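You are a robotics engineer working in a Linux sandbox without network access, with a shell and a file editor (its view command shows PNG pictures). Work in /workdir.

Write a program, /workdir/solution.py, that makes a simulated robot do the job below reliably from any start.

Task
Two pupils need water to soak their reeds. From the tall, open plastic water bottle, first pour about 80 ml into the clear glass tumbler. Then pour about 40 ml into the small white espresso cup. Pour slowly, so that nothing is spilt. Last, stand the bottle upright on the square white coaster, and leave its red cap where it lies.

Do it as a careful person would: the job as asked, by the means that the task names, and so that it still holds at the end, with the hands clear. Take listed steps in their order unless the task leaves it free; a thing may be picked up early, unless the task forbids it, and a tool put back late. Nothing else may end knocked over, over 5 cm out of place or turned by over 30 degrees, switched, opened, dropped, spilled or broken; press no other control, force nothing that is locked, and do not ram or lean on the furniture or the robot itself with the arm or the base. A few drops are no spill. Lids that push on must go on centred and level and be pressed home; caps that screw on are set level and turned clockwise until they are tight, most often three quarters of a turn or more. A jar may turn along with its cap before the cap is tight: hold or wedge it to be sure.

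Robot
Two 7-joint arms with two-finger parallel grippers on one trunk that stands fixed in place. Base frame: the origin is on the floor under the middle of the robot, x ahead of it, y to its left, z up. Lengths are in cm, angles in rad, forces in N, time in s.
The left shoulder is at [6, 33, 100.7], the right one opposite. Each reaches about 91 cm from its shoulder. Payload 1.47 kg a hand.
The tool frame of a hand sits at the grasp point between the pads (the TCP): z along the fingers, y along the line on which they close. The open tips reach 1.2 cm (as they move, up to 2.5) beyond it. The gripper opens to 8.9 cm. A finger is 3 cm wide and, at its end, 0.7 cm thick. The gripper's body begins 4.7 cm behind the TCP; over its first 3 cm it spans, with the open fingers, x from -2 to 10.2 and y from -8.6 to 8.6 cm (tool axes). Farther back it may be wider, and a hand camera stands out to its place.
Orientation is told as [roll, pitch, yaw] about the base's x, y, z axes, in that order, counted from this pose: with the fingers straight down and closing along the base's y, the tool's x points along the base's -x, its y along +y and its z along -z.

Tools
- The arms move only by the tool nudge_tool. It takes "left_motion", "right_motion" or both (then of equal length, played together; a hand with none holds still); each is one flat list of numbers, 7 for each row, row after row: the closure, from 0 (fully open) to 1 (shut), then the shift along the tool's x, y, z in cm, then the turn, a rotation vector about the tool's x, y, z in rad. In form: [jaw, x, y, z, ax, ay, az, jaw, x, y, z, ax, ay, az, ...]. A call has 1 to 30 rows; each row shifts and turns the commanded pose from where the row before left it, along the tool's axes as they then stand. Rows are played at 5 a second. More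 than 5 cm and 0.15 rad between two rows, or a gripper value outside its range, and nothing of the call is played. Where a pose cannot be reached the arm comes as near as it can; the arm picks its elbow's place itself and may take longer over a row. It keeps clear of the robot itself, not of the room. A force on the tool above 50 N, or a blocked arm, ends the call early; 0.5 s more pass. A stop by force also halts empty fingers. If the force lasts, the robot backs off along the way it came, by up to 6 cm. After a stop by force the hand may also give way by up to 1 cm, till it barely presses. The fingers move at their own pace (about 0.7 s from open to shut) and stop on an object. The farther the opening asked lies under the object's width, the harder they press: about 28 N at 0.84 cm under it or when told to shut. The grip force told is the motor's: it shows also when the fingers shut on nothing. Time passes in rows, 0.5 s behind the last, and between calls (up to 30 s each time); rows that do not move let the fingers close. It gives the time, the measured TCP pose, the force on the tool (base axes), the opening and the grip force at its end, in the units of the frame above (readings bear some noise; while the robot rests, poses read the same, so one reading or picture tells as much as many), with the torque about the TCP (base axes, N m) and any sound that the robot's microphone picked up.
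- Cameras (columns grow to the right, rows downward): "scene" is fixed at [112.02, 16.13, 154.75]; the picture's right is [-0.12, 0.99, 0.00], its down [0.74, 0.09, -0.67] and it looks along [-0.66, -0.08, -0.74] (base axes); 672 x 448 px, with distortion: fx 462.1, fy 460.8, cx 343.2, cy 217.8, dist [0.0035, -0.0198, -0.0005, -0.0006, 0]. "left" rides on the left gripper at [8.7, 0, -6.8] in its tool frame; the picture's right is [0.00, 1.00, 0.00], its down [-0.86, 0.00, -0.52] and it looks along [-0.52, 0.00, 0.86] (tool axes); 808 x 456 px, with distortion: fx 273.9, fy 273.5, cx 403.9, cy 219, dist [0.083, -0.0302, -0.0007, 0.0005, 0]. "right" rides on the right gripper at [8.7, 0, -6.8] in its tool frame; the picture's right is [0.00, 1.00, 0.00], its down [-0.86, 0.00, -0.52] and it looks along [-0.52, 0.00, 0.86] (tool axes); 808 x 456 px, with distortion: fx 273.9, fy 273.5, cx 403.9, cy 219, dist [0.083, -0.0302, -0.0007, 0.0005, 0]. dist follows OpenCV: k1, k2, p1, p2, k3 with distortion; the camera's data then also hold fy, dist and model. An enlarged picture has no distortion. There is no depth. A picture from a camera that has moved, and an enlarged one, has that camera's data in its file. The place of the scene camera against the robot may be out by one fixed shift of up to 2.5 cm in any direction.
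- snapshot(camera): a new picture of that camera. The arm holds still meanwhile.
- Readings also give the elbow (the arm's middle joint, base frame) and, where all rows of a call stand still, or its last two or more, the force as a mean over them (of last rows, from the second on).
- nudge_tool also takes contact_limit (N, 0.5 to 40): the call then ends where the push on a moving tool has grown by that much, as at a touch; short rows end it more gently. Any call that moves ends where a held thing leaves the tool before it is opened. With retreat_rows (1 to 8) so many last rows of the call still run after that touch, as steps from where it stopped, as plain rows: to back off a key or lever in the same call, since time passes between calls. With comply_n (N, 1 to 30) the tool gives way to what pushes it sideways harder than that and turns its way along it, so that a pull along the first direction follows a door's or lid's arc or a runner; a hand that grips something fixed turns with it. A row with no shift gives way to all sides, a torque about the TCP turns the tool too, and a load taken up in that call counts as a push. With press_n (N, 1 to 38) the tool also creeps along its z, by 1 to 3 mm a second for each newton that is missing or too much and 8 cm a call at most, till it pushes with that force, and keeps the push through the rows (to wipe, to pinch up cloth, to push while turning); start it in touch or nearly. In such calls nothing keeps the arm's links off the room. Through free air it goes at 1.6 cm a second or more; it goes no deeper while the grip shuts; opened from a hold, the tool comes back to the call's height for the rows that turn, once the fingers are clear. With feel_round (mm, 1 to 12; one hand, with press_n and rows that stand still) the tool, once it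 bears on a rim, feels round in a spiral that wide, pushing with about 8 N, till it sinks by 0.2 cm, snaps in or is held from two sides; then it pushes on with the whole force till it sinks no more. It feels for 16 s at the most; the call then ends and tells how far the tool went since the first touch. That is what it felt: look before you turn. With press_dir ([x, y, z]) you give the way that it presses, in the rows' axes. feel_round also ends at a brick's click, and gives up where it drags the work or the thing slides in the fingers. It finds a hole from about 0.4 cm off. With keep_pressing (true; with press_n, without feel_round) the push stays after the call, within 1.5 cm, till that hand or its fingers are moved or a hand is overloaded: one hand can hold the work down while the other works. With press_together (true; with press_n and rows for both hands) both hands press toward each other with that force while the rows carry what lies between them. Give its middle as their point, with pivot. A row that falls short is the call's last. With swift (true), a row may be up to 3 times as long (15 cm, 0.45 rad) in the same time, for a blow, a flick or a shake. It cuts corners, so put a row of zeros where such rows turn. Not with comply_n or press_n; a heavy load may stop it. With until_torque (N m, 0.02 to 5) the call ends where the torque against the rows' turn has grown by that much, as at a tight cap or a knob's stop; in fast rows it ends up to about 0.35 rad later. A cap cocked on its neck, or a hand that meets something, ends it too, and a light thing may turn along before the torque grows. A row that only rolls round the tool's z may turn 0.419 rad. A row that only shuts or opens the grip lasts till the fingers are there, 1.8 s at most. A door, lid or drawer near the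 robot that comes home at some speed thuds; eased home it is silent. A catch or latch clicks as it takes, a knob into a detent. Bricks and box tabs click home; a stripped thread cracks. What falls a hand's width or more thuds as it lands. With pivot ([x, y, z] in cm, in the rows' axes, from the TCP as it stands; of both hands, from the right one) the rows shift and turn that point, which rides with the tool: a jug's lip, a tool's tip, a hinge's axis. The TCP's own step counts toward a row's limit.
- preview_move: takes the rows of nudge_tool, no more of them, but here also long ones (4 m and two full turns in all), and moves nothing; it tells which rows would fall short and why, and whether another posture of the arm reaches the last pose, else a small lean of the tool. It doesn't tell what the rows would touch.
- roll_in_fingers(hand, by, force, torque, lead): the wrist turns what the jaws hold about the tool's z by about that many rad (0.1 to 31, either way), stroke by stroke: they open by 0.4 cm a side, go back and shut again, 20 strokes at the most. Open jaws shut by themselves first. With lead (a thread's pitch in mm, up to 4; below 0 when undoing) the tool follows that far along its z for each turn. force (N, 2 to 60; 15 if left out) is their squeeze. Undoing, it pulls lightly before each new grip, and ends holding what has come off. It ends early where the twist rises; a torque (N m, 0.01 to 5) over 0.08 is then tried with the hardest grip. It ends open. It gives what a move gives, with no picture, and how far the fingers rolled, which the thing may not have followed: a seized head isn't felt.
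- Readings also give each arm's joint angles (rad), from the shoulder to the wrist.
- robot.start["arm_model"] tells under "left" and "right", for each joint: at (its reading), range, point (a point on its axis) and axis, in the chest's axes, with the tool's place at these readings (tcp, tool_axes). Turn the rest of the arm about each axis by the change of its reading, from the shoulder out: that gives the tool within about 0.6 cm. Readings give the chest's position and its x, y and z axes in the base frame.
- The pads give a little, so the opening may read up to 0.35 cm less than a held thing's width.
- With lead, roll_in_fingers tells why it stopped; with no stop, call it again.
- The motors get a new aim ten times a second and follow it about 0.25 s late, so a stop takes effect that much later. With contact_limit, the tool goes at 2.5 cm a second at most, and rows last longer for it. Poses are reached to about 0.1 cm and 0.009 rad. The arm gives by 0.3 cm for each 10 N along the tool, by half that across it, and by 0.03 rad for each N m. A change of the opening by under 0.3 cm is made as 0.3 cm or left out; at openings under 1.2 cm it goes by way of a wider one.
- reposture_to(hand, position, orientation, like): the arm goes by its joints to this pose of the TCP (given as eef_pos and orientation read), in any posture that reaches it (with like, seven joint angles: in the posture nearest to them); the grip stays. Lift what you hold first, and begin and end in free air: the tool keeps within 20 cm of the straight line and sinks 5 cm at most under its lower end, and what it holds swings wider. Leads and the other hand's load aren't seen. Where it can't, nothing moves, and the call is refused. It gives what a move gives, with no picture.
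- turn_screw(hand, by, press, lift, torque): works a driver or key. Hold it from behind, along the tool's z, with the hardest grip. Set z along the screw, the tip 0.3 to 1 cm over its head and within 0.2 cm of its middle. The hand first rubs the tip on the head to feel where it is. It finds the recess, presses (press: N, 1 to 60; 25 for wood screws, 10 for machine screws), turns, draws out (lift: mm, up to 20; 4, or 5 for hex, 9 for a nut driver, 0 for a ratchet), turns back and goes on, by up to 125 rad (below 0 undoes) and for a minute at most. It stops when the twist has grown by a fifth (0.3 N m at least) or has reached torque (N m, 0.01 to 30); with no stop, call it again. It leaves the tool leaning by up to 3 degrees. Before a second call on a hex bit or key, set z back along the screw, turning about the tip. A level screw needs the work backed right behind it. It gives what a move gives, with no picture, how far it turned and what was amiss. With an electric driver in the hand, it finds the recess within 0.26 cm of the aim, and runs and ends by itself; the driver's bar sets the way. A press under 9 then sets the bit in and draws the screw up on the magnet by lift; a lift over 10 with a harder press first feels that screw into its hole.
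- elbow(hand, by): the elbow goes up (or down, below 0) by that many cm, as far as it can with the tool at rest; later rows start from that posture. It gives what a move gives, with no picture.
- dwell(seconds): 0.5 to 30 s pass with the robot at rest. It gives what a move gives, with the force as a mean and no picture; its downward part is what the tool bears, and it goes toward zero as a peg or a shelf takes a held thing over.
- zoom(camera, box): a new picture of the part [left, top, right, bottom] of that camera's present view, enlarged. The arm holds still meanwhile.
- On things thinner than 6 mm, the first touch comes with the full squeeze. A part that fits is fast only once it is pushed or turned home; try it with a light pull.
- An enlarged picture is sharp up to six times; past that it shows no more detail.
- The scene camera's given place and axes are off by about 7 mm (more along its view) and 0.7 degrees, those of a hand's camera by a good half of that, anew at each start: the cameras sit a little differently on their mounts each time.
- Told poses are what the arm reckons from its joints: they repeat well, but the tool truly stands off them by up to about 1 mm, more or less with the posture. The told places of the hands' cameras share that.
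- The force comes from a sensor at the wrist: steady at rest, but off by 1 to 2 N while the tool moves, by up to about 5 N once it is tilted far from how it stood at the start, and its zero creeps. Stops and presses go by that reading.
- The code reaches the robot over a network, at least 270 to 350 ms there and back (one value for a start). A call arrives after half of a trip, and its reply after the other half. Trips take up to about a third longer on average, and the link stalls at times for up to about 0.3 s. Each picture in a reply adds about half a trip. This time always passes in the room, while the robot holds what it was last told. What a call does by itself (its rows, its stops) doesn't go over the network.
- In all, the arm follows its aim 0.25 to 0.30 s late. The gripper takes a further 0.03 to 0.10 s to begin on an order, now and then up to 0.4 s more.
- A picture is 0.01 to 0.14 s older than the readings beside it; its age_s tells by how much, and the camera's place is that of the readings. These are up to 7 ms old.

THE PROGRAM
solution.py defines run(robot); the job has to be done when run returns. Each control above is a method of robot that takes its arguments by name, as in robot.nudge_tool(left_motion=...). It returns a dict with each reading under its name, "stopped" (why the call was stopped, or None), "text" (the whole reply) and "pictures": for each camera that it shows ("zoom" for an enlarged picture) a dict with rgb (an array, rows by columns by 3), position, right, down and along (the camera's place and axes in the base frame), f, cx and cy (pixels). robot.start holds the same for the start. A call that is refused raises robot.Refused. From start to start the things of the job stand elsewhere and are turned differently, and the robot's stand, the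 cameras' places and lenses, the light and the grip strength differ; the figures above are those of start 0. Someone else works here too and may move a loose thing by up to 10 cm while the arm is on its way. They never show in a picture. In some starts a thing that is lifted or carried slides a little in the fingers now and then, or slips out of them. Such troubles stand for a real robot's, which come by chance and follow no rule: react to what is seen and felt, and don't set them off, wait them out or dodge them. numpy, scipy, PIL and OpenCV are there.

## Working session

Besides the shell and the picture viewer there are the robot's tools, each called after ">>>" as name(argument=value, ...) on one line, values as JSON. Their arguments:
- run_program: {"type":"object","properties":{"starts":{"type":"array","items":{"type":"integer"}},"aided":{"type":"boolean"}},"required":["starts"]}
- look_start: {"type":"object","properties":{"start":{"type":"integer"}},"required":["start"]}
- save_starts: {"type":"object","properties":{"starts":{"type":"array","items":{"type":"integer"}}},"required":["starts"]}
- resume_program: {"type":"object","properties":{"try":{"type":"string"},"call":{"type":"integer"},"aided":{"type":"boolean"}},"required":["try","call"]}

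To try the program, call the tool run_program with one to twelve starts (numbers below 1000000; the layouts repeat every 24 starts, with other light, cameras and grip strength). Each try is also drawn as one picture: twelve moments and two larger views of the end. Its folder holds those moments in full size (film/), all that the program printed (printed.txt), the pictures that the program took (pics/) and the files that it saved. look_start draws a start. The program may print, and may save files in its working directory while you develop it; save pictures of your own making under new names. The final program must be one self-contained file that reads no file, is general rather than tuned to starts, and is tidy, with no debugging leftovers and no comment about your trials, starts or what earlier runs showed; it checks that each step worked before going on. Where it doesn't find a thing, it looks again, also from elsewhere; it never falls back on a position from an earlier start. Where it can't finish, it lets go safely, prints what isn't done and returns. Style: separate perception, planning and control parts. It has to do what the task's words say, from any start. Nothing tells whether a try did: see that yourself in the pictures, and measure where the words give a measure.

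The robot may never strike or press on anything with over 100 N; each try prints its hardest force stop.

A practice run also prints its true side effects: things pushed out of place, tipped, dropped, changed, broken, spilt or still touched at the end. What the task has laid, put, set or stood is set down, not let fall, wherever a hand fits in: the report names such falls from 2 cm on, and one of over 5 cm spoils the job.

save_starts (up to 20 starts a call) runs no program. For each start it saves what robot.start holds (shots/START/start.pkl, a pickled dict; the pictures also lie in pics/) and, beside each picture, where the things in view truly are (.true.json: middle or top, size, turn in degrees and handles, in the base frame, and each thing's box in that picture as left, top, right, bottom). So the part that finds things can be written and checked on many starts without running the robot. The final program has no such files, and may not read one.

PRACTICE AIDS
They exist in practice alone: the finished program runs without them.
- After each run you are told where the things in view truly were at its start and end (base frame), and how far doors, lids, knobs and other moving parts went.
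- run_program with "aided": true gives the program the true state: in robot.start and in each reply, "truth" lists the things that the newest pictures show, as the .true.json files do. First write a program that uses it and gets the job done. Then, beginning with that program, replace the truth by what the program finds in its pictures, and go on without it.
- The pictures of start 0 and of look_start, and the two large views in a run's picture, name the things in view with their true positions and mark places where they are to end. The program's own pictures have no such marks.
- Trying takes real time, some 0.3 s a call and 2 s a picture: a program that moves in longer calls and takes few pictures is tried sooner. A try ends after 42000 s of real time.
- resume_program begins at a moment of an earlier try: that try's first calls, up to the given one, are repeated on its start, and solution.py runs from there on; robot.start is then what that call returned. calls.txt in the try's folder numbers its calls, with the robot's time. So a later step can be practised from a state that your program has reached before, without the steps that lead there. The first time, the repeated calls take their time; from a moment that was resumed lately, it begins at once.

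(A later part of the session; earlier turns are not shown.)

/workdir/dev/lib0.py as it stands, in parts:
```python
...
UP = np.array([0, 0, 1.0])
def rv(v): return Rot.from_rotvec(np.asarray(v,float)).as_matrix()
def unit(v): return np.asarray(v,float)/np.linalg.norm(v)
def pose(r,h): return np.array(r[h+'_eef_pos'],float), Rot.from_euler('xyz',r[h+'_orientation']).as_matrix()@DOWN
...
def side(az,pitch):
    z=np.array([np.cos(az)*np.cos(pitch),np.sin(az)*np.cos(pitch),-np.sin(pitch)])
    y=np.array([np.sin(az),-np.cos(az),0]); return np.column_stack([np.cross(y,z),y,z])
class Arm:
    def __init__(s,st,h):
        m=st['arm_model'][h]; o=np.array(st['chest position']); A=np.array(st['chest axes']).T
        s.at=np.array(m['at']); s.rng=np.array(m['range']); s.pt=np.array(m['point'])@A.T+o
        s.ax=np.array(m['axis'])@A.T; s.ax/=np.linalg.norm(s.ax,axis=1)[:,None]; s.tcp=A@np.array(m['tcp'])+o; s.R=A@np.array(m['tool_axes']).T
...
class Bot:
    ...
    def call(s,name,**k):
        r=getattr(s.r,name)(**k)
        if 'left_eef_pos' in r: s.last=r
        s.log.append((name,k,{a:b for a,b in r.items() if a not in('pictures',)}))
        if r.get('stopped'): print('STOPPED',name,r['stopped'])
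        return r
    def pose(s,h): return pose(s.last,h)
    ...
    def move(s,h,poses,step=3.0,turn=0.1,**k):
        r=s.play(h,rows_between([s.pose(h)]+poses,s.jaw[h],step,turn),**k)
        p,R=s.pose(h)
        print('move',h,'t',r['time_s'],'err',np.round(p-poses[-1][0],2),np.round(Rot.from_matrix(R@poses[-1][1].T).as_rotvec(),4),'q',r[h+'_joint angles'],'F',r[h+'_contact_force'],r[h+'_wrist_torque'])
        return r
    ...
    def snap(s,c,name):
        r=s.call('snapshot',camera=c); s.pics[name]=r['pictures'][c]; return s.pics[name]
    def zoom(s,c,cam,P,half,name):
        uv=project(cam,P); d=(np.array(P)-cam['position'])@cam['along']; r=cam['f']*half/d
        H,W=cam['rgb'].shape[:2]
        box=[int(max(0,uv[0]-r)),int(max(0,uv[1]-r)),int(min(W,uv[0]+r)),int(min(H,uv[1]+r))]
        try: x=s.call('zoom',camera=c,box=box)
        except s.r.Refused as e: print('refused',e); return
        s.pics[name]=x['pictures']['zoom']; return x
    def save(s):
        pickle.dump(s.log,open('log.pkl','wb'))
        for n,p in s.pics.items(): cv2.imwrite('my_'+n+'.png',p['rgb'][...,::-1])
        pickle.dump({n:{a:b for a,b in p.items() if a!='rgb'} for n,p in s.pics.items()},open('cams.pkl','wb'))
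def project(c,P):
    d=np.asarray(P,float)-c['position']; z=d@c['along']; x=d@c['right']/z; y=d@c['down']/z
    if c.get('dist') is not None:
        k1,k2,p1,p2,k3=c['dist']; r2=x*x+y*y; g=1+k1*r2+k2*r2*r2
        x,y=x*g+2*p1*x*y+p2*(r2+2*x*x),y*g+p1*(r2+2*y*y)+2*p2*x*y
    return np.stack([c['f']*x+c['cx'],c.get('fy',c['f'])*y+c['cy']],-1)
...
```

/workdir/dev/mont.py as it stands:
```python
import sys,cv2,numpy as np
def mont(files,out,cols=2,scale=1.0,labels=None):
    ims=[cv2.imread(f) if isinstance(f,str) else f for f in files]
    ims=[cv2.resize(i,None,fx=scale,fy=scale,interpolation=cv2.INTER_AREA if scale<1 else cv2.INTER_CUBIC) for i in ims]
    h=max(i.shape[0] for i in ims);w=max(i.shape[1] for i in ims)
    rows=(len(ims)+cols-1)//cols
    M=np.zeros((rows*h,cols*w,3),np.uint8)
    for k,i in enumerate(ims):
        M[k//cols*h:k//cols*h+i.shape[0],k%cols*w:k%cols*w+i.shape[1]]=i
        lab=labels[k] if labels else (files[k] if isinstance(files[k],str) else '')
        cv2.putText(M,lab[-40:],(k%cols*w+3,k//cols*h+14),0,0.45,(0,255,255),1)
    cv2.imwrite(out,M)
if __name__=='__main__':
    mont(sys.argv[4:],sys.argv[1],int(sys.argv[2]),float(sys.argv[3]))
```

>>> run_program(starts=[0], aided=true)

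```text
start 0: the program ran to its end; ended at 213 s after 121 calls; force stops 0; side effects: water bottle is still touched; picture: runs/003_start0/film.png
truly, at the start (base frame, cm): water bottle middle [64.2, 3.0, 85.6], turned 117.0 degrees; tumbler middle [85.3, 23.5, 79.9], turned 139.0 degrees; espresso cup middle [68.3, 16.8, 78.1], turned 133.0 degrees; coaster middle [46.7, 0.7, 75.1], turned 57.0 degrees; cork phone stand middle [53.7, -9.2, 81.6], turned 60.0 degrees; glasses case middle [55.5, 11.0, 76.8], turned 53.0 degrees
truly, at the end (base frame, cm): water bottle middle [80.0, 30.8, 94.4], turned 153.0 degrees; tumbler middle [85.3, 23.5, 79.9], turned 139.0 degrees; espresso cup middle [68.3, 16.8, 78.1], turned 133.0 degrees; coaster middle [46.7, 0.7, 75.1], turned 57.0 degrees; computer mouse middle [66.5, -10.6, 76.8], turned 145.0 degrees; bottle cap middle [75.0, -2.8, 75.8], turned 45.0 degrees; cork phone stand middle [53.7, -9.2, 81.6], turned 60.0 degrees; usb hub cord middle [82.0, -4.6, 75.3]; mouse mat middle [77.1, 19.1, 75.1], turned 45.0 degrees; black laptop end key middle [75.7, -18.3, 76.7], slid to -0.0 (shut 0.0, open 0.2); black laptop send key middle [74.3, -19.7, 76.7], slid to -0.0 (shut 0.0, open 0.2); black laptop backup key middle [72.9, -21.1, 76.7], slid to -0.0 (shut 0.0, open 0.2); black laptop right key middle [78.9, -18.7, 76.7], slid to -0.0 (shut 0.0, open 0.2); black laptop print key middle [71.6, -22.5, 76.7], slid to -0.0 (shut 0.0, open 0.2); glasses case middle [55.5, 11.0, 76.8], turned 53.0 degrees; black laptop down key middle [80.3, -20.1, 76.7], slid to -0.0 (shut 0.0, open 0.2)
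truly, parts that move: black laptop power button slides from 0 (shut) to 2 (open) mm: -0 at the start, -0 to -0 on the way, -0 at the end; black laptop print key slides from 0 (shut) to 2 (open) mm: -0 at the start, -0 to -0 on the way, -0 at the end; black laptop lid turns from 0 (shut) to 130 (open) degrees: 101 at the start, 101 to 101 on the way, 101 at the end; black laptop backup key slides from 0 (shut) to 2 (open) mm: -0 at the start, -0 to -0 on the way, -0 at the end; black laptop send key slides from 0 (shut) to 2 (open) mm: -0 at the start, -0 to -0 on the way, -0 at the end; black laptop end key slides from 0 (shut) to 2 (open) mm: -0 at the start, -0 to -0 on the way, -0 at the end; black laptop delete key slides from 0 (shut) to 2 (open) mm: -0 at the start, -0 to -0 on the way, -0 at the end; black laptop function eleven key slides from 0 (shut) to 2 (open) mm: -0 at the start, -0 to -0 on the way, -0 at the end
1] [-0.1, 0.05, 0.1]
TILT 73 72.67 [-2.1, -2.1, -2.14, -2.18]
move left t 91.1 err [0.   0.04 0.03] [ 0.0031 -0.0002 -0.001 ] q [0.709, 1.243, -1.004, 1.621, -0.01, -0.367, -0.319] F [0.6, -0.8, -2.1] [-0.1, 0.08, 0.11]
TILT 74 74.17 [-1.99, -1.97, -1.96, -1.99]
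move left t 101.1 err [ 0.02 -0.06 -0.01] [-0.0001 -0.0002  0.0045] q [0.723, 1.251, -1.019, 1.62, -0.002, -0.351, -0.321] F [0.7, -0.9, -2.5] [-0.08, 0.03, 0.12]
TILT 75 75.1 [-2.32, -2.35, -2.36, -2.33]
move left t 110.0 err [-0.07 -0.1  -0.12] [-0.0024  0.0002  0.003 ] q [0.731, 1.257, -1.028, 1.625, -0.002, -0.346, -0.325] F [0.6, -1.3, -2.5] [-0.06, 0.03, 0.17]
TILT 76 75.96 [-2.51, -2.48, -2.48, -2.43]
move left t 120.4 err [0.   0.05 0.02] [ 0.0019 -0.002  -0.0008] q [0.735, 1.258, -1.038, 1.625, -0.007, -0.344, -0.335] F [0.9, -1.0, -2.2] [-0.08, 0.09, 0.16]
TILT 77 77.09 [-2.32, -2.33, -2.32, -2.3]
move left t 129.3 err [ 0.03 -0.04  0.06] [-0.0054 -0.0028 -0.0006] q [0.74, 1.258, -1.045, 1.623, -0.009, -0.335, -0.339] F [0.5, -1.4, -2.6] [-0.04, 0.01, 0.19]
TILT 78 77.67 [-2.42, -2.43, -2.43, -2.47]
move left t 139.5 err [-0.01  0.04  0.  ] [ 0.      0.0075 -0.0009] q [0.744, 1.255, -1.052, 1.625, -0.021, -0.323, -0.351] F [0.3, -1.2, -2.4] [-0.05, 0.03, 0.16]
TILT 79 79.08 [-2.32, -2.3, -2.31, -2.35]
move left t 148.4 err [ 0.01 -0.02 -0.06] [ 0.0027 -0.0009 -0.0016] q [0.757, 1.274, -1.072, 1.625, -0.009, -0.321, -0.353] F [0.5, -1.5, -2.3] [-0.05, 0.05, 0.2]
TILT 80 80.14 [-2.16, -2.17, -2.14, -2.15]
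move left t 158.6 err [-0.05 -0.01  0.03] [-0.0032 -0.0022 -0.0014] q [0.764, 1.272, -1.079, 1.63, -0.01, -0.318, -0.356] F [0.6, -1.1, -2.6] [-0.05, 0.02, 0.16]
TILT 81 80.8 [-2.59, -2.58, -2.55, -2.61]
move left t 167.7 err [-0.02 -0.01 -0.04] [-0.0001 -0.0017 -0.0012] q [0.771, 1.283, -1.093, 1.627, -0.01, -0.309, -0.361] F [0.7, -1.0, -2.3] [-0.07, 0.06, 0.15]
TILT 82 81.98 [-2.33, -2.34, -2.4, -2.39]
move left t 177.7 err [ 0.01 -0.06 -0.01] [ 0.0034 -0.0021 -0.001 ] q [0.78, 1.29, -1.105, 1.625, -0.01, -0.298, -0.367] F [0.8, -1.2, -2.3] [-0.06, 0.08, 0.18]
TILT 83 83.06 [-2.24, -2.18, -2.19, -2.21]
move left t 186.7 err [0.1  0.11 0.01] [-0.0017  0.0045  0.006 ] q [0.782, 1.286, -1.108, 1.621, -0.017, -0.279, -0.375] F [0.8, -0.7, -1.9] [-0.09, 0.12, 0.12]
TILT 84 83.95 [-2.07, -2.08, -2.09, -2.1]
move left t 207.7 err [-0.12 -0.03  0.04] [0.0025 0.0026 0.0009] q [0.112, 0.761, -0.269, 1.799, -0.415, -0.798, 0.415] F [0.5, -0.9, -2.2] [0.05, 0.09, 0.11]
upright [0.73, -0.85, -2.37]
```

```bash
cd /workdir; R=runs/003_start0; head -24 $R/printed.txt | cut -c1-220; python3 dev/mont.py dev/m1.png 2 1 $R/my_{r0z,r0top,r0bot,l0z,rt70,rt84,lt70,lt84}.png
```

```text
move right t 2.8 err [0.1  0.03 0.03] [ 0.001 -0.002  0.002] q [0.798, -0.614, -0.623, 1.855, -0.349, 1.791, -2.955] F [0.2, -0.2, -0.2] [0.04, 0.03, 0.0]
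[-0.19139728  0.54472325  0.0728413   2.04444425 -1.34167542 -1.50553874
  0.52993536] 0.0006376171053184538
move left t 15.2 err [ 0.07  0.04 -0.1 ] [0.005  0.0006 0.0014] q [0.323, 0.843, -0.077, 2.012, -0.581, -1.089, 0.209] F [0.4, -0.7, 0.1] [0.03, 0.03, 0.04]
move left t 16.2 err [-0.05  0.05  0.08] [ 0.004  -0.0012  0.0013] q [0.325, 0.836, -0.077, 2.021, -0.578, -1.089, 0.208] F [0.1, -0.8, 0.3] [0.05, 0.05, 0.07]
0.36 5.8 3.1 [0.2, -0.2, 0.7]
0.42 5.52 11.6 [0.1, -0.2, 1.3]
move left t 24.4 err [ 0.04  0.   -0.01] [0.0054 0.0017 0.0015] q [0.115, 0.262, -0.101, 1.963, -1.246, -0.792, 0.906] F [0.5, 0.0, -1.9] [0.07, 0.1, -0.05]
[64.09, 9.91, 111.01] [0.5, 0.2, -1.91]
[{'name': 'water bottle', 'centre': [64.2, 9.8, 110.1], 'size': [6.2, 6.2, 21.3], 'yaw': 118.0, 'tilt': 1, 'foot_top_z': [99.4, 120.8]}]
move left t 35.6 err [ 0.07 -0.01  0.01] [ 0.0014 -0.0023 -0.0031] q [0.113, 0.77, -0.278, 1.787, -0.428, -0.805, 0.431] F [0.5, -1.0, -1.7] [0.07, 0.16, 0.13]
move right t 38.2 err [ 0.01 -0.01 -0.04] [-0.0004  0.0003  0.0015] q [-0.752, 1.356, 1.517, 1.925, 0.843, -0.164, -2.206] F [0.1, 0.3, 0.4] [-0.06, 0.05, 0.01]
upright [0.61, -1.0, -1.9]
move left t 51.3 err [ 0.04 -0.05  0.04] [-0.0023  0.0011  0.0024] q [0.679, 1.227, -0.958, 1.614, -0.009, -0.387, -0.291] F [0.7, -1.1, -2.4] [-0.09, 0.07, 0.16]
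move left t 53.0 err [-0.1  -0.03 -0.06] [0.0027 0.0023 0.0027] q [0.684, 1.23, -0.963, 1.62, -0.005, -0.389, -0.291] F [0.6, -0.8, -2.1] [-0.1, 0.09, 0.12]
TILT 70 70.06 [-1.9, -1.92, -1.95, -1.94]
move left t 63.1 err [-0.    0.01  0.  ] [-0.0001  0.0015  0.0027] q [0.689, 1.234, -0.972, 1.618, -0.007, -0.382, -0.297] F [0.1, -1.0, -2.3] [-0.08, 0.03, 0.13]
TILT 71 71.01 [-2.36, -2.36, -2.36, -2.32]
move left t 72.0 err [ 0.01 -0.05  0.  ] [ 0.0037  0.0004 -0.0037] q [0.695, 1.236, -0.983, 1.618, -0.009, -0.379, -0.305] F [0.1, -1.3, -2.2] [-0.07, 0.04, 0.16]
TILT 72 72.21 [-2.14, -2.11, -2.11, -2.12]
move left t 82.0 err [0.07 0.07 0.02] [-0.0039  0.0006 -0.0025] q [0.696, 1.236, -0.988, 1.618, -0.012, -0.375, -0.311] F [0.2, -0.8, -2.1] [-0.1, 0.05, 0.1]
TILT 73 72.67 [-2.1, -2.1, -2.14, -2.18]
move left t 91.1 err [0.   0.04 0.03] [ 0.0031 -0.0002 -0.001 ] q [0.709, 1.243, -1.004, 1.621, -0.01, -0.367, -0.319] F [0.6, -0.8, -2.1] [-0.1, 0.08, 0.11]
TILT 74 74.17 [-1.99, -1.97, -1.96, -1.99]
```

View /workdir/dev/m1.png

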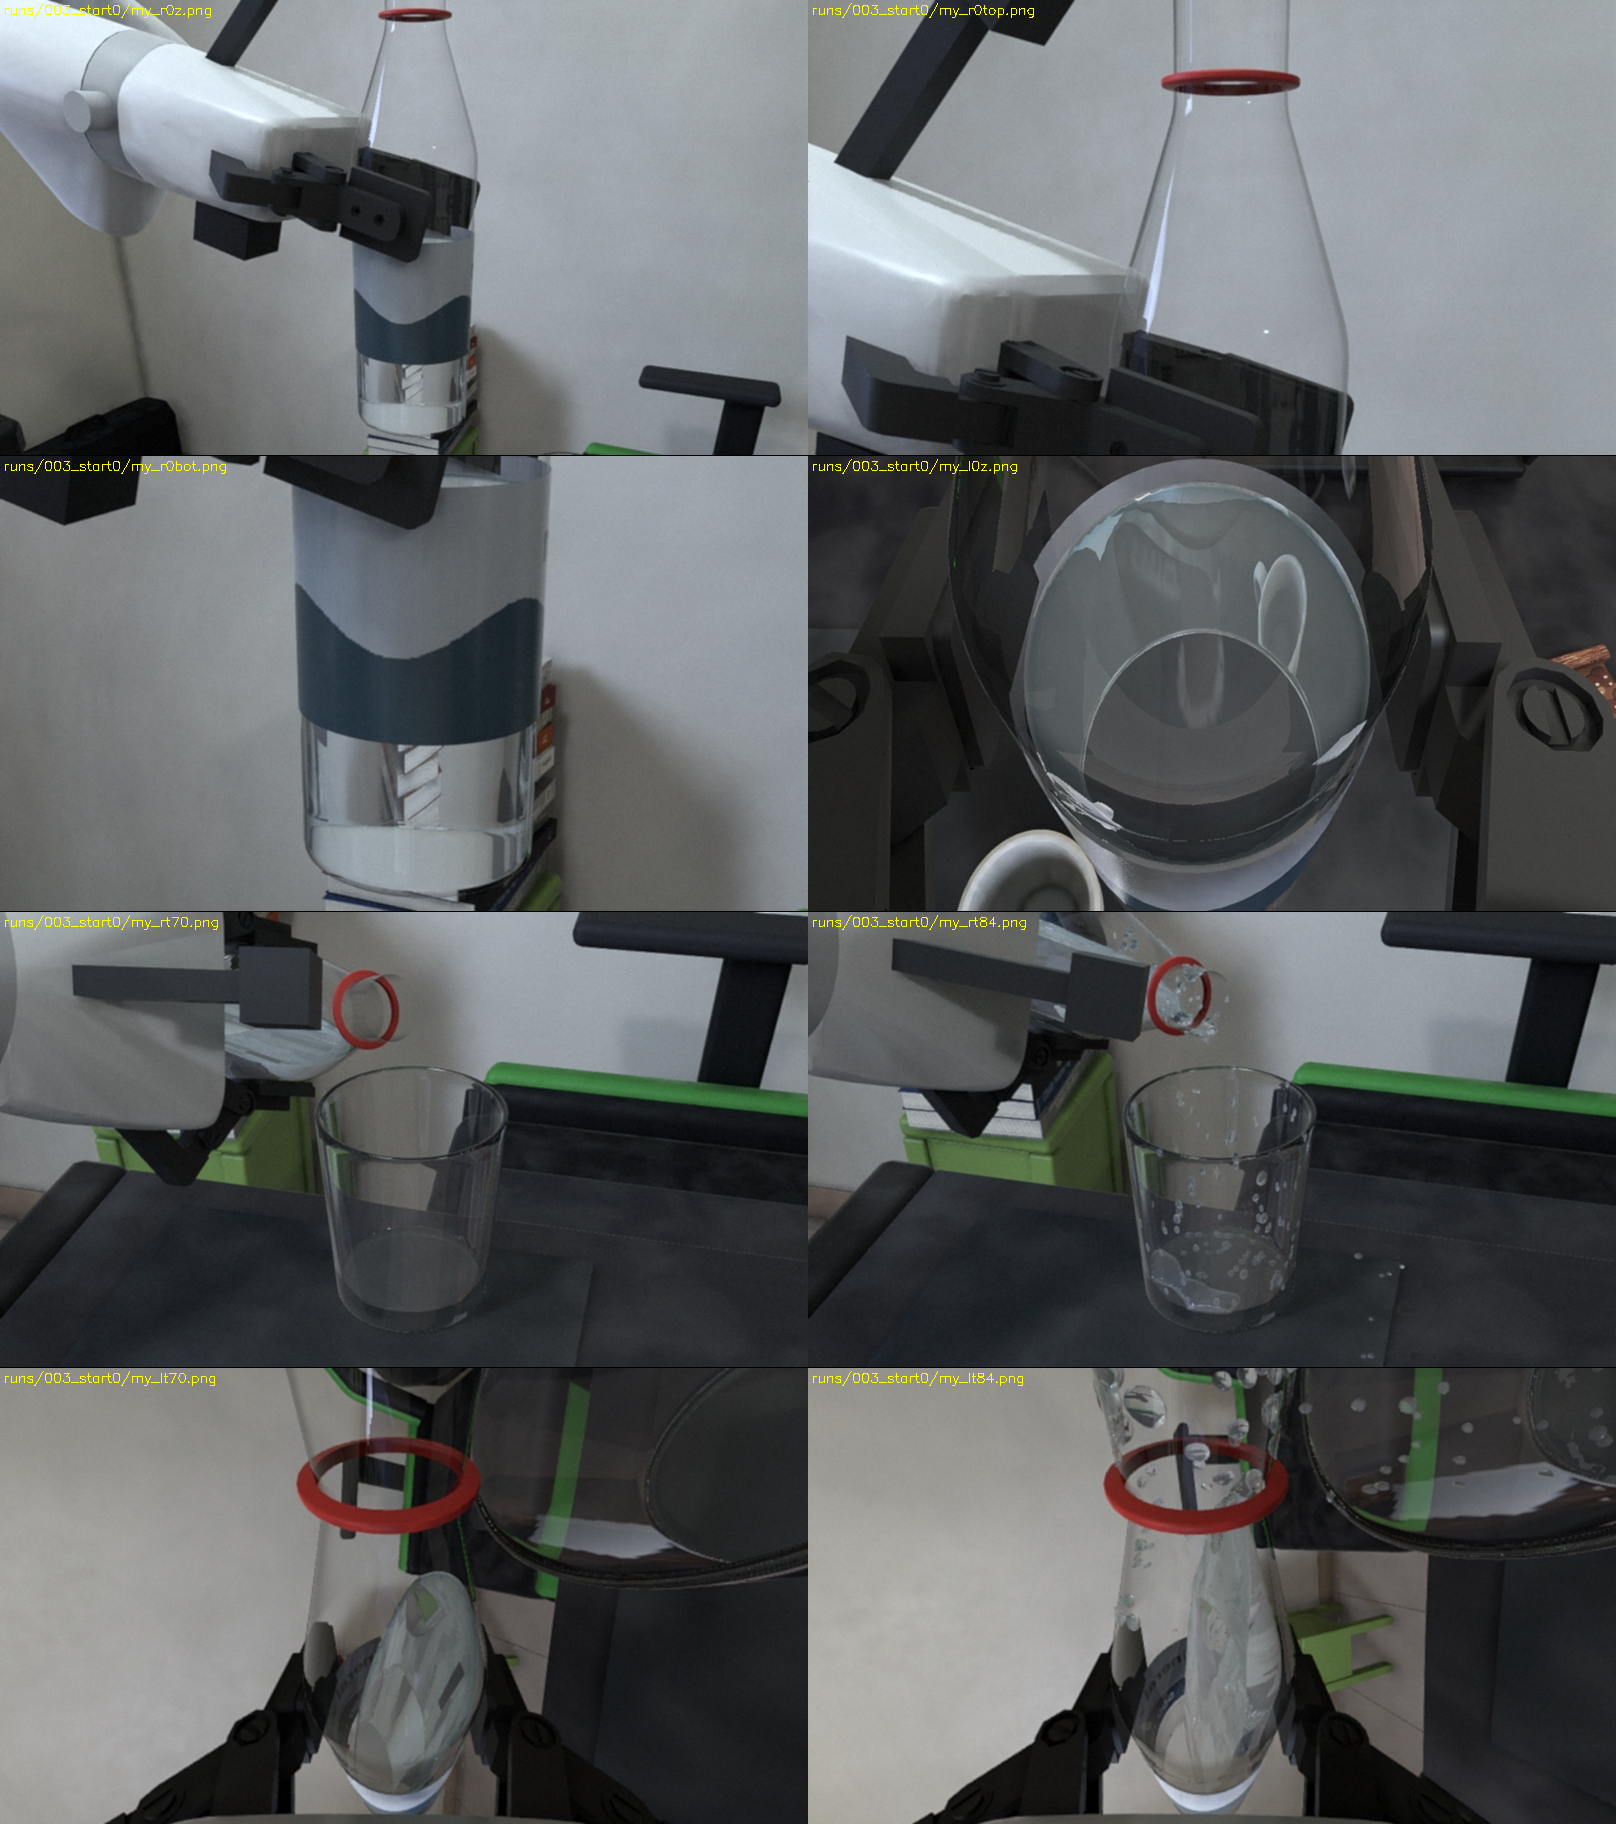

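```bash
cd /workdir; R=runs/003_start0; python3 - <<E
import sys;sys.path.insert(0,'dev')
from mont import *
R='$R'
ims=[cv2.imread(f'{R}/my_rt{t}.png')[:,190:590] for t in (74,76,78,80,82)]+[cv2.imread(f'{R}/my_lt{t}.png')[:,230:630] for t in (74,76,78,80,82)]+[cv2.imread(f'{R}/my_{t}.png')[:,a:a+400] for t,a in (('rend',220),('send',140),('l1z',200),('s1',250))]
mont(ims,'dev/m1.png',5)
E
ls -la --time-style=full-iso $R/pics | awk '{print $7,$9}' | grep png | tr '\n' ' '; tail -3 $R/calls.txt
```

```text
00:00:00.000000000 000_left.png 00:00:00.000000000 000_right.png 00:00:00.000000000 000_scene.png 00:00:00.000000000 014_right.png 00:00:00.000000000 015_zoom.png 00:00:00.000000000 016_zoom.png 00:00:00.000000000 017_zoom.png 00:00:00.000000000 018_left.png 00:00:00.000000000 020_zoom.png 00:00:00.000000000 029_right.png 00:00:00.000000000 037_zoom.png 00:00:00.000000000 038_left.png 00:00:00.000000000 052_zoom.png 00:00:00.000000000 053_left.png 00:00:00.000000000 067_zoom.png 00:00:00.000000000 068_left.png 00:00:00.000000000 082_zoom.png 00:00:00.000000000 083_left.png 00:00:00.000000000 097_zoom.png 00:00:00.000000000 098_left.png 00:00:00.000000000 111_zoom.png 00:00:00.000000000 112_left.png 00:00:00.000000000 125_zoom.png 00:00:00.000000000 126_left.png 00:00:00.000000000 139_zoom.png 00:00:00.000000000 140_left.png 00:00:00.000000000 141_scene.png 00:00:00.000000000 146_zoom.png 00:00:00.000000000 147_zoom.png 00:00:00.000000000 148_left.png 00:00:00.000000000 149_zoom.png 119 211.4 s zoom
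120 212.0 s snapshot
121 212.5 s zoom
```

View /workdir/dev/m1.png

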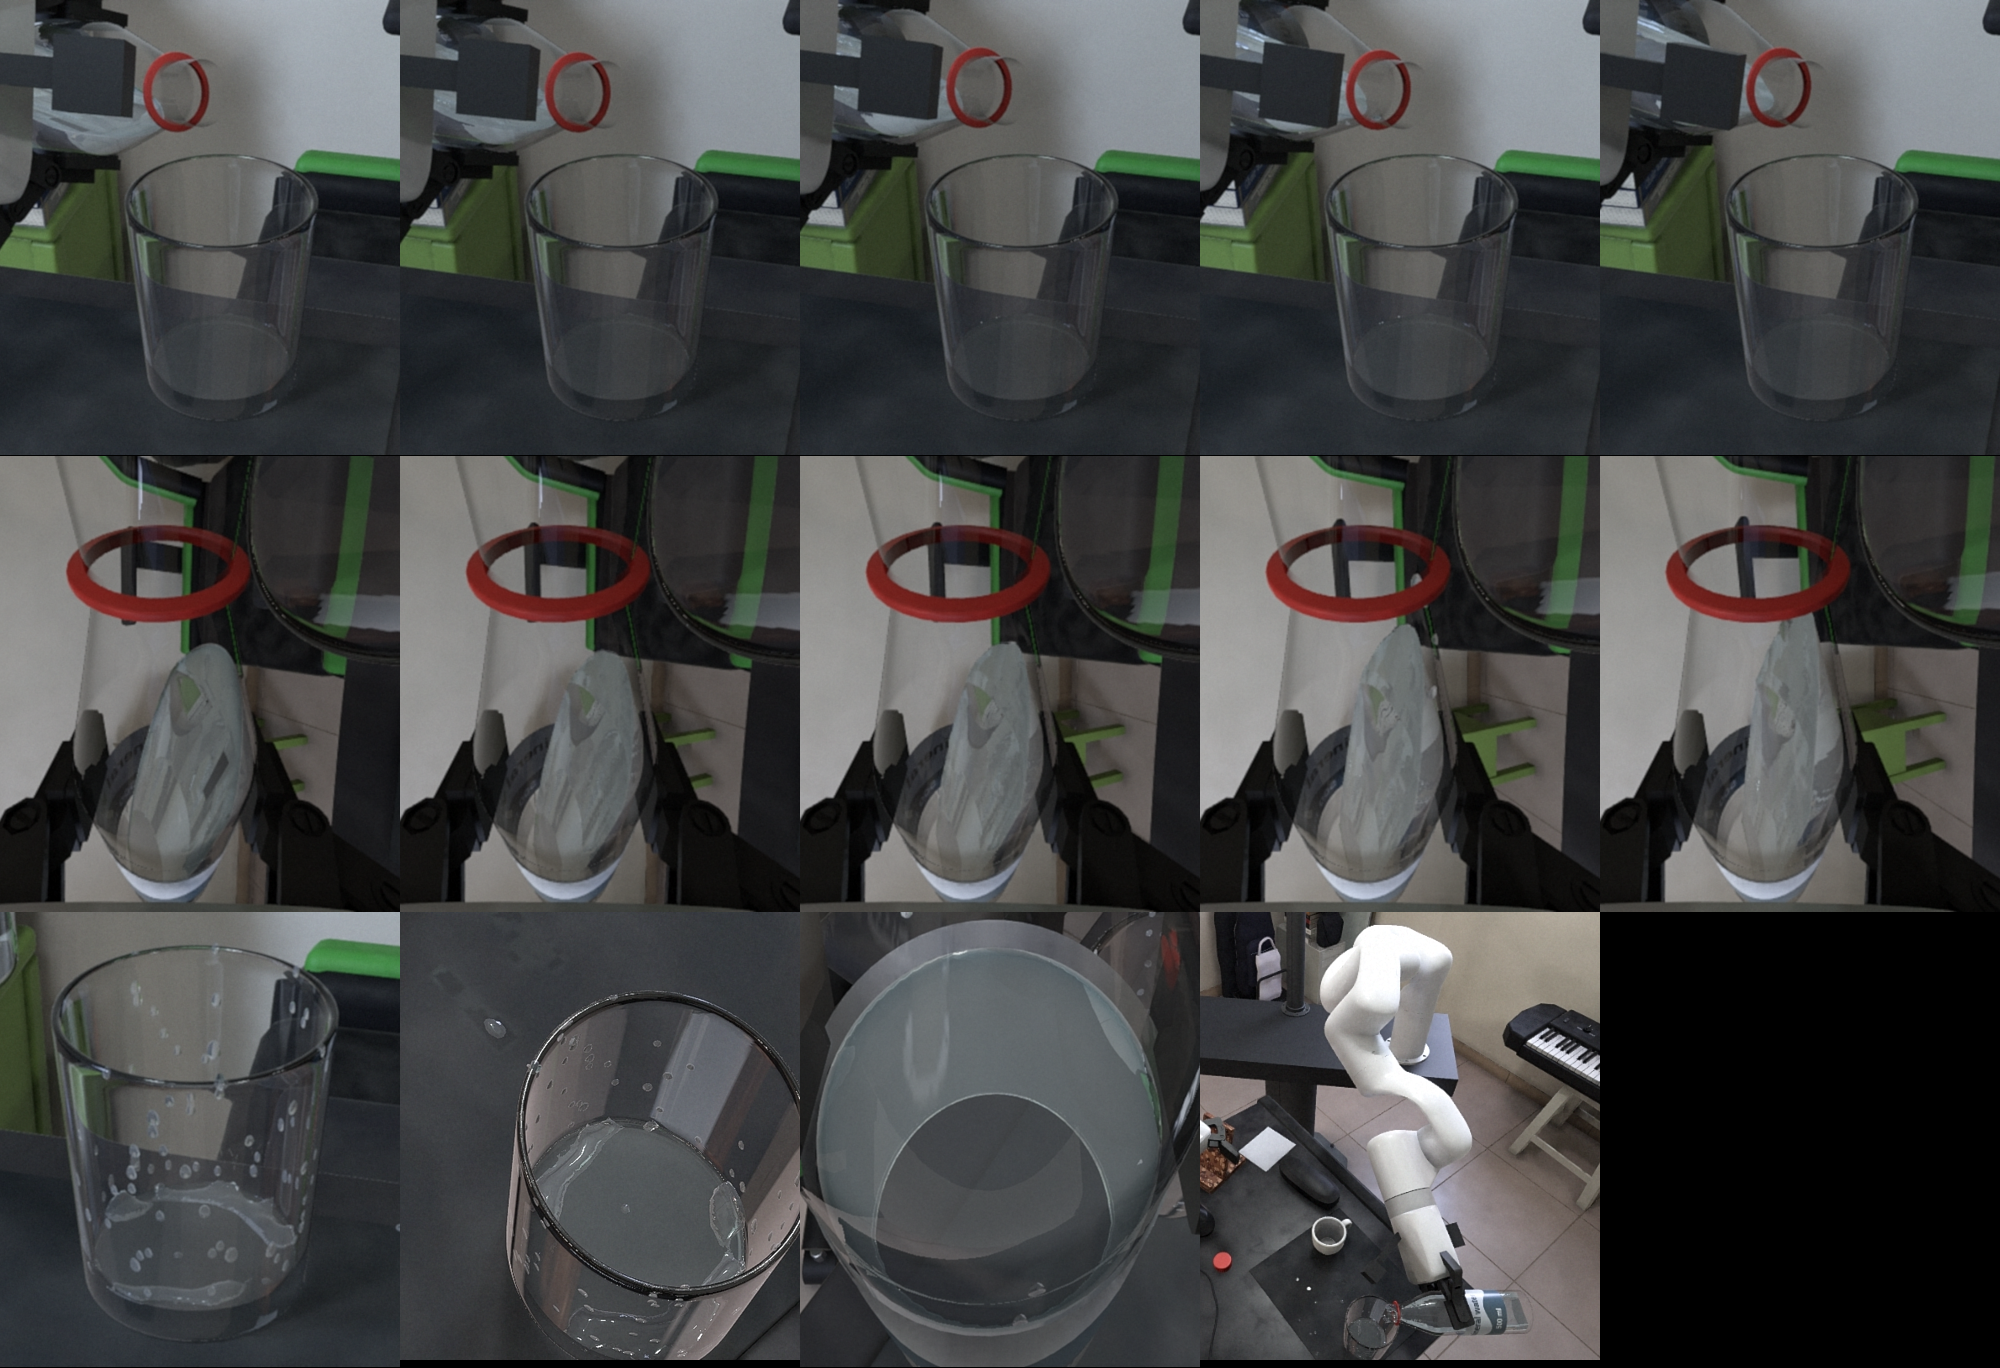

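```bash
cd /workdir; cat > dev/t2.py <<'E'
from lib0 import *
from mont import *
R='/workdir/runs/003_start0'
C=pickle.load(open(R+'/cams.pkl','rb'))
def rect(name,P0,z0,z1,half,s=50):
    c=C[name]; im=cv2.imread(f'{R}/my_{name}.png')
    d=unit(np.r_[P0[:2]-c['position'][:2],0]); u=np.cross(d,UP)
    X,Z=np.meshgrid(np.arange(-half,half,1/s),np.arange(z1,z0,-1/s))
    uv=project(c,P0+X[...,None]*u+Z[...,None]*UP).astype(np.float32)
    o=cv2.remap(im,uv[...,0],uv[...,1],cv2.INTER_CUBIC)
    o=np.clip(o.astype(float)*1.5,0,255).astype(np.uint8)
    for z in range(int(z0)+1,int(z1)+1):
        y=int((z1-z)*s); cv2.putText(o,str(z),(0,y),0,.4,(0,255,255))
        for x in range(-int(half),int(half)+1): cv2.circle(o,(int((x+half)*s),y),1,(0,255,0),-1)
    print(c['position'],np.linalg.norm(P0[:2]-c['position'][:2]))
    return o
P=np.array([64.2,9.8,99.45])
mont([rect('r0top',P,10,23,5),rect('r0bot',P,-2,11,5),rect('rend',np.array([85.3,23.5,75.3]),-2,12,5)],'m1.png',3)
E
cd dev; python3 t2.py
```

```text
[ 51.98 -21.97 114.95] 34.039114265797224
[ 51.98 -21.97 114.95] 34.039114265797224
[ 65.94  -8.07 103.97] 37.03342409229803
```

View /workdir/dev/m1.png

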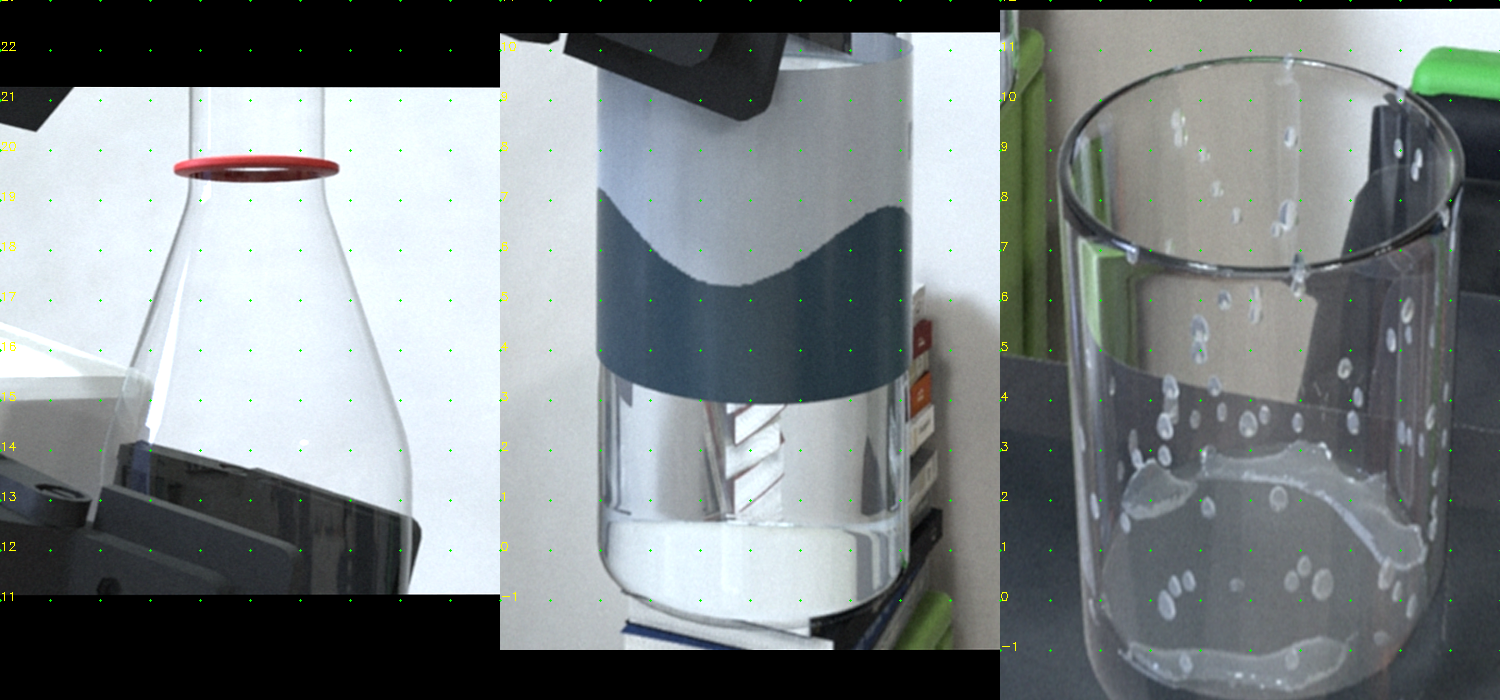

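```bash
cd /workdir; cat > dev/t3.py <<'E'
import numpy as np
Z=np.array([0.1,0.7,13.5,14.5,15.5,19,21.3]);Rr=np.array([2.6,3.0,3.0,2.85,2.55,1.28,1.28])
z=np.linspace(0.1,21.3,600);r=np.interp(z,Z,Rr)
def V(th,head=0):
    t=np.radians(th); x0=(Rr[-1]-((21.3-z)*np.cos(t)+head)/np.sin(t))/r; x0=np.clip(x0,-1,1)
    return np.trapezoid(r*r*(np.arccos(x0)-x0*np.sqrt(1-x0*x0)),z)
for th in (1,50,60,65,70,74,76,78,80,82,84,85,86,87,88,90,92,94,96): print(th,[round(V(th,h)) for h in (0,0.2,0.4,0.6)])
print([ (h,round(np.trapezoid(np.pi*r[z<h]**2,z[z<h]))) for h in (8,9,9.3,10,11,12)])
E
python3 dev/t3.py; sed -n 14,26p runs/003_start0/calls.txt
```

```text
1 [480, 480, 480, 480]
50 [472, 474, 475, 477]
60 [464, 468, 471, 474]
65 [452, 458, 464, 469]
70 [432, 441, 449, 456]
74 [405, 417, 428, 438]
76 [385, 399, 412, 424]
78 [359, 375, 391, 405]
80 [323, 342, 361, 379]
82 [281, 302, 322, 342]
84 [237, 258, 279, 300]
85 [214, 235, 257, 278]
86 [192, 213, 234, 256]
87 [169, 190, 212, 233]
88 [147, 168, 189, 211]
90 [105, 124, 145, 166]
92 [67, 84, 103, 123]
94 [35, 49, 66, 84]
96 [15, 24, 36, 51]
[(8, 221), (9, 249), (9.3, 257), (10, 277), (11, 305), (12, 334)]
14 29.2 s zoom
15 29.8 s snapshot
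16 30.3 s zoom
17 35.6 s nudge_tool
18 38.2 s nudge_tool
19 41.1 s dwell
20 48.0 s nudge_tool
21 51.3 s nudge_tool
22 51.6 s snapshot
23 53.0 s nudge_tool
24 54.8 s dwell
25 56.7 s dwell
26 58.6 s dwell
```

```bash
cd /workdir; python3 - <<'E'
import sys;sys.path.insert(0,'dev')
from lib0 import *
L=pickle.load(open('runs/003_start0/log.pkl','rb'))
for i in range(3,11): print(i+1,L[i][0],L[i][2].get('left_eef_pos'),L[i][2].get('left_orientation'), (pose(L[i][2],'left')[1].T@UP).round(4) if 'left_eef_pos' in L[i][2] else '')
E
cat > dev/p3.py <<'E'
def run(robot):
    b=Bot(robot); st=robot.start; D=np.radians; b.jaw['left']=0.42
    try:
        G=np.array([85.3,23.5,79.9])
        Tr=side(0,D(15)); Tp=np.array([0,0,11.55])
        def pourpose(lip,al,th,ps):
            A=rv([0,0,al])@rv([0,th,0]); foot=lip-A@np.array([1.35,0,21.3]); A=A@rv([0,0,ps])
            return foot+A@Tp,A@Tr
        al,ps=D(-80),D(70); lip=np.array([G[0],G[1]+0.8,85.9])
        tilt=lambda: np.degrees(np.arccos((b.pose('left')[1]@Tr.T)[2,2])).round(2)
        t0=time.time()
        c=b.snap('right','r1')
        r=b.move('left',[pourpose(lip+UP*max(0,80-t)*0.12,al,D(t),ps) for t in np.arange(71,88.1,1)],turn=0.03)
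        print('tilt',tilt(),time.time()-t0)
        for i in range(8):
            b.zoom('right',c,G+UP*2,9,'a%d'%i)
            r=b.call('dwell',seconds=0.5); print(r['time_s'],r['left_mean force'],r['left_wrist_torque'],tilt(),round(time.time()-t0))
        r=b.move('left',[pourpose(lip+UP*max(0,80-t)*0.12,al,D(t),ps) for t in np.arange(86,69,-2)],turn=0.06)
        print(time.time()-t0)
        b.zoom('right',c,G+UP*2,9,'a8'); b.snap('left','b0')
        lip=lip+UP*1.2
        b.move('left',[pourpose(lip+(UP*18+[-5,5,0])*(1-t/70)**1.3,al,D(t),ps) for t in range(65,-1,-5)],turn=0.05)
        print(time.time()-t0)
        b.zoom('right',c,G+UP*2,9,'a9')
        for i in range(3):
            r=b.call('dwell',seconds=2); print('upright',r['left_mean force'],time.time()-t0)
            x=b.call('zoom',camera='left',box=[254,260,554,429]); b.pics['lev%d'%i]=x['pictures']['zoom']
        b.zoom('right',c,G,6,'rend')
        print([t for t in x['truth'] if t['name'] in ('water bottle','tumbler')])
    finally:
        b.save()
E
cat dev/lib0.py dev/p3.py > solution.py
```

```text
4 nudge_tool [64.27, 3.04, 86.4] [-0.012, 1.305, 2.346] [ 0.9649 -0.0032 -0.2627]
5 nudge_tool [64.15, 3.05, 86.58] [-0.014, 1.307, 2.344] [ 0.9654 -0.0037 -0.2607]
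6 nudge_tool [64.16, 3.06, 86.55] [0.008, 1.312, 2.365] [ 0.9667  0.002  -0.2559]
7 nudge_tool [64.15, 3.06, 86.56] [0.007, 1.312, 2.365] [ 0.9667  0.0018 -0.2559]
8 nudge_tool [64.14, 3.07, 86.59] [0.005, 1.314, 2.363] [ 0.9672  0.0013 -0.254 ]
9 nudge_tool [64.04, 10.0, 110.99] [-0.01, 1.304, 2.348] [ 0.9646 -0.0026 -0.2636]
10 dwell [64.09, 9.91, 111.01] [-0.009, 1.304, 2.349] [ 0.9646 -0.0024 -0.2636]
11 snapshot None None 
```

>>> resume_program(try="003_start0", call=21, aided=true)

```text
start 0: the program ran to its end; ended at 93 s after 30 calls; force stops 0; side effects: water bottle is still touched; picture: runs/004_start0/film.png
truly, at the start (base frame, cm): water bottle middle [64.2, 3.0, 85.6], turned 117.0 degrees; tumbler middle [85.3, 23.5, 79.9], turned 139.0 degrees; espresso cup middle [68.3, 16.8, 78.1], turned 133.0 degrees; coaster middle [46.7, 0.7, 75.1], turned 57.0 degrees; cork phone stand middle [53.7, -9.2, 81.6], turned 60.0 degrees; glasses case middle [55.5, 11.0, 76.8], turned 53.0 degrees
truly, at the end (base frame, cm): water bottle middle [80.2, 30.6, 94.4], turned 152.0 degrees; tumbler middle [85.3, 23.5, 79.9], turned 139.0 degrees; espresso cup middle [68.3, 16.8, 78.1], turned 133.0 degrees; coaster middle [46.7, 0.7, 75.1], turned 57.0 degrees; computer mouse middle [66.5, -10.6, 76.8], turned 145.0 degrees; bottle cap middle [75.0, -2.8, 75.8], turned 45.0 degrees; cork phone stand middle [53.7, -9.2, 81.6], turned 60.0 degrees; usb hub cord middle [82.0, -4.6, 75.3]; mouse mat middle [77.1, 19.1, 75.1], turned 45.0 degrees; black laptop end key middle [75.7, -18.3, 76.7], slid to -0.0 (shut 0.0, open 0.2); black laptop send key middle [74.3, -19.7, 76.7], slid to -0.0 (shut 0.0, open 0.2); black laptop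 backup key middle [72.9, -21.1, 76.7], slid to -0.0 (shut 0.0, open 0.2); black laptop right key middle [78.9, -18.7, 76.7], slid to -0.0 (shut 0.0, open 0.2); black laptop print key middle [71.6, -22.5, 76.7], slid to -0.0 (shut 0.0, open 0.2); glasses case middle [55.5, 11.0, 76.8], turned 53.0 degrees; black laptop down key middle [80.3, -20.1, 76.7], slid to -0.0 (shut 0.0, open 0.2)
truly, parts that move: black laptop power button slides from 0 (shut) to 2 (open) mm: -0 at the start, -0 to -0 on the way, -0 at the end; black laptop print key slides from 0 (shut) to 2 (open) mm: -0 at the start, -0 to -0 on the way, -0 at the end; black laptop lid turns from 0 (shut) to 130 (open) degrees: 101 at the start, 101 to 101 on the way, 101 at the end; black laptop backup key slides from 0 (shut) to 2 (open) mm: -0 at the start, -0 to -0 on the way, -0 at the end; black laptop send key slides from 0 (shut) to 2 (open) mm: -0 at the start, -0 to -0 on the way, -0 at the end; black laptop end key slides from 0 (shut) to 2 (open) mm: -0 at the start, -0 to -0 on the way, -0 at the end; black laptop delete key slides from 0 (shut) to 2 (open) mm: -0 at the start, -0 to -0 on the way, -0 at the end; black laptop function eleven key slides from 0 (shut) to 2 (open) mm: -0 at the start, -0 to -0 on the way, -0 at the end
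move left t 56.4 err [-0.06  0.01 -0.08] [ 0.0041 -0.0013 -0.0035] q [0.815, 1.349, -1.157, 1.616, -0.003, -0.26, -0.382] F [0.3, -1.1, -1.9] [-0.04, 0.07, 0.15]
tilt 88.22 224.83039259910583
58.2 [0.34, -1.02, -1.82] [-0.03, 0.03, 0.14] 88.22 375
60.2 [0.36, -1.0, -1.62] [-0.03, 0.05, 0.14] 88.27 535
62.1 [0.35, -0.95, -1.54] [-0.03, 0.04, 0.13] 88.27 685
64.0 [0.34, -0.98, -1.51] [-0.03, 0.03, 0.12] 88.27 839
65.8 [0.34, -0.96, -1.46] [-0.04, 0.05, 0.1] 88.27 975
67.7 [0.35, -0.98, -1.41] [-0.02, 0.03, 0.13] 88.27 1121
69.7 [0.31, -0.97, -1.38] [-0.04, 0.04, 0.1] 88.27 1286
71.6 [0.32, -0.96, -1.35] [-0.02, 0.01, 0.11] 88.27 1424
move left t 74.3 err [ 0.   -0.01 -0.04] [-0.0051  0.0034  0.0066] q [0.681, 1.225, -0.955, 1.609, -0.002, -0.37, -0.297] F [0.3, -0.9, -1.3] [-0.07, 0.04, 0.1]
1536.0802948474884
move left t 81.8 err [-0.03  0.07  0.04] [ 0.0067 -0.0033 -0.004 ] q [0.096, 0.761, -0.248, 1.792, -0.421, -0.789, 0.4] F [0.7, -0.6, -1.2] [0.04, 0.12, 0.07]
1555.4095451831818
upright [0.56, -0.83, -1.34] 1563.3174867630005
upright [0.57, -0.86, -1.39] 1570.1624567508698
upright [0.6, -0.87, -1.42] 1577.8058776855469
[{'name': 'water bottle', 'centre': [80.2, 30.6, 94.4], 'size': [6.2, 6.2, 21.3], 'yaw': 152.0, 'tilt': 0, 'foot_top_z': [83.8, 105.1]}, {'name': 'tumbler', 'centre': [85.3, 23.5, 79.9], 'size': [8.0, 7.8, 9.2], 'yaw': 139.0, 'tilt': 0, 'foot_top_z': [75.3, 84.5]}]
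```

```bash
cd /workdir; R=runs/004_start0; python3 - <<E
import sys;sys.path.insert(0,'dev')
from mont import *
R='$R'
ims=[cv2.imread(f'{R}/my_a{t}.png')[:,220:580] for t in (0,1,2,3,5,7,8,9)]+[cv2.imread(f'{R}/my_{t}.png')[:,a:a+360] for t,a in (('rend',220),('b0',280),('lev0',220),('lev2',220))]
mont(ims,'dev/m1.png',4)
E
```

```text
(no output)
```

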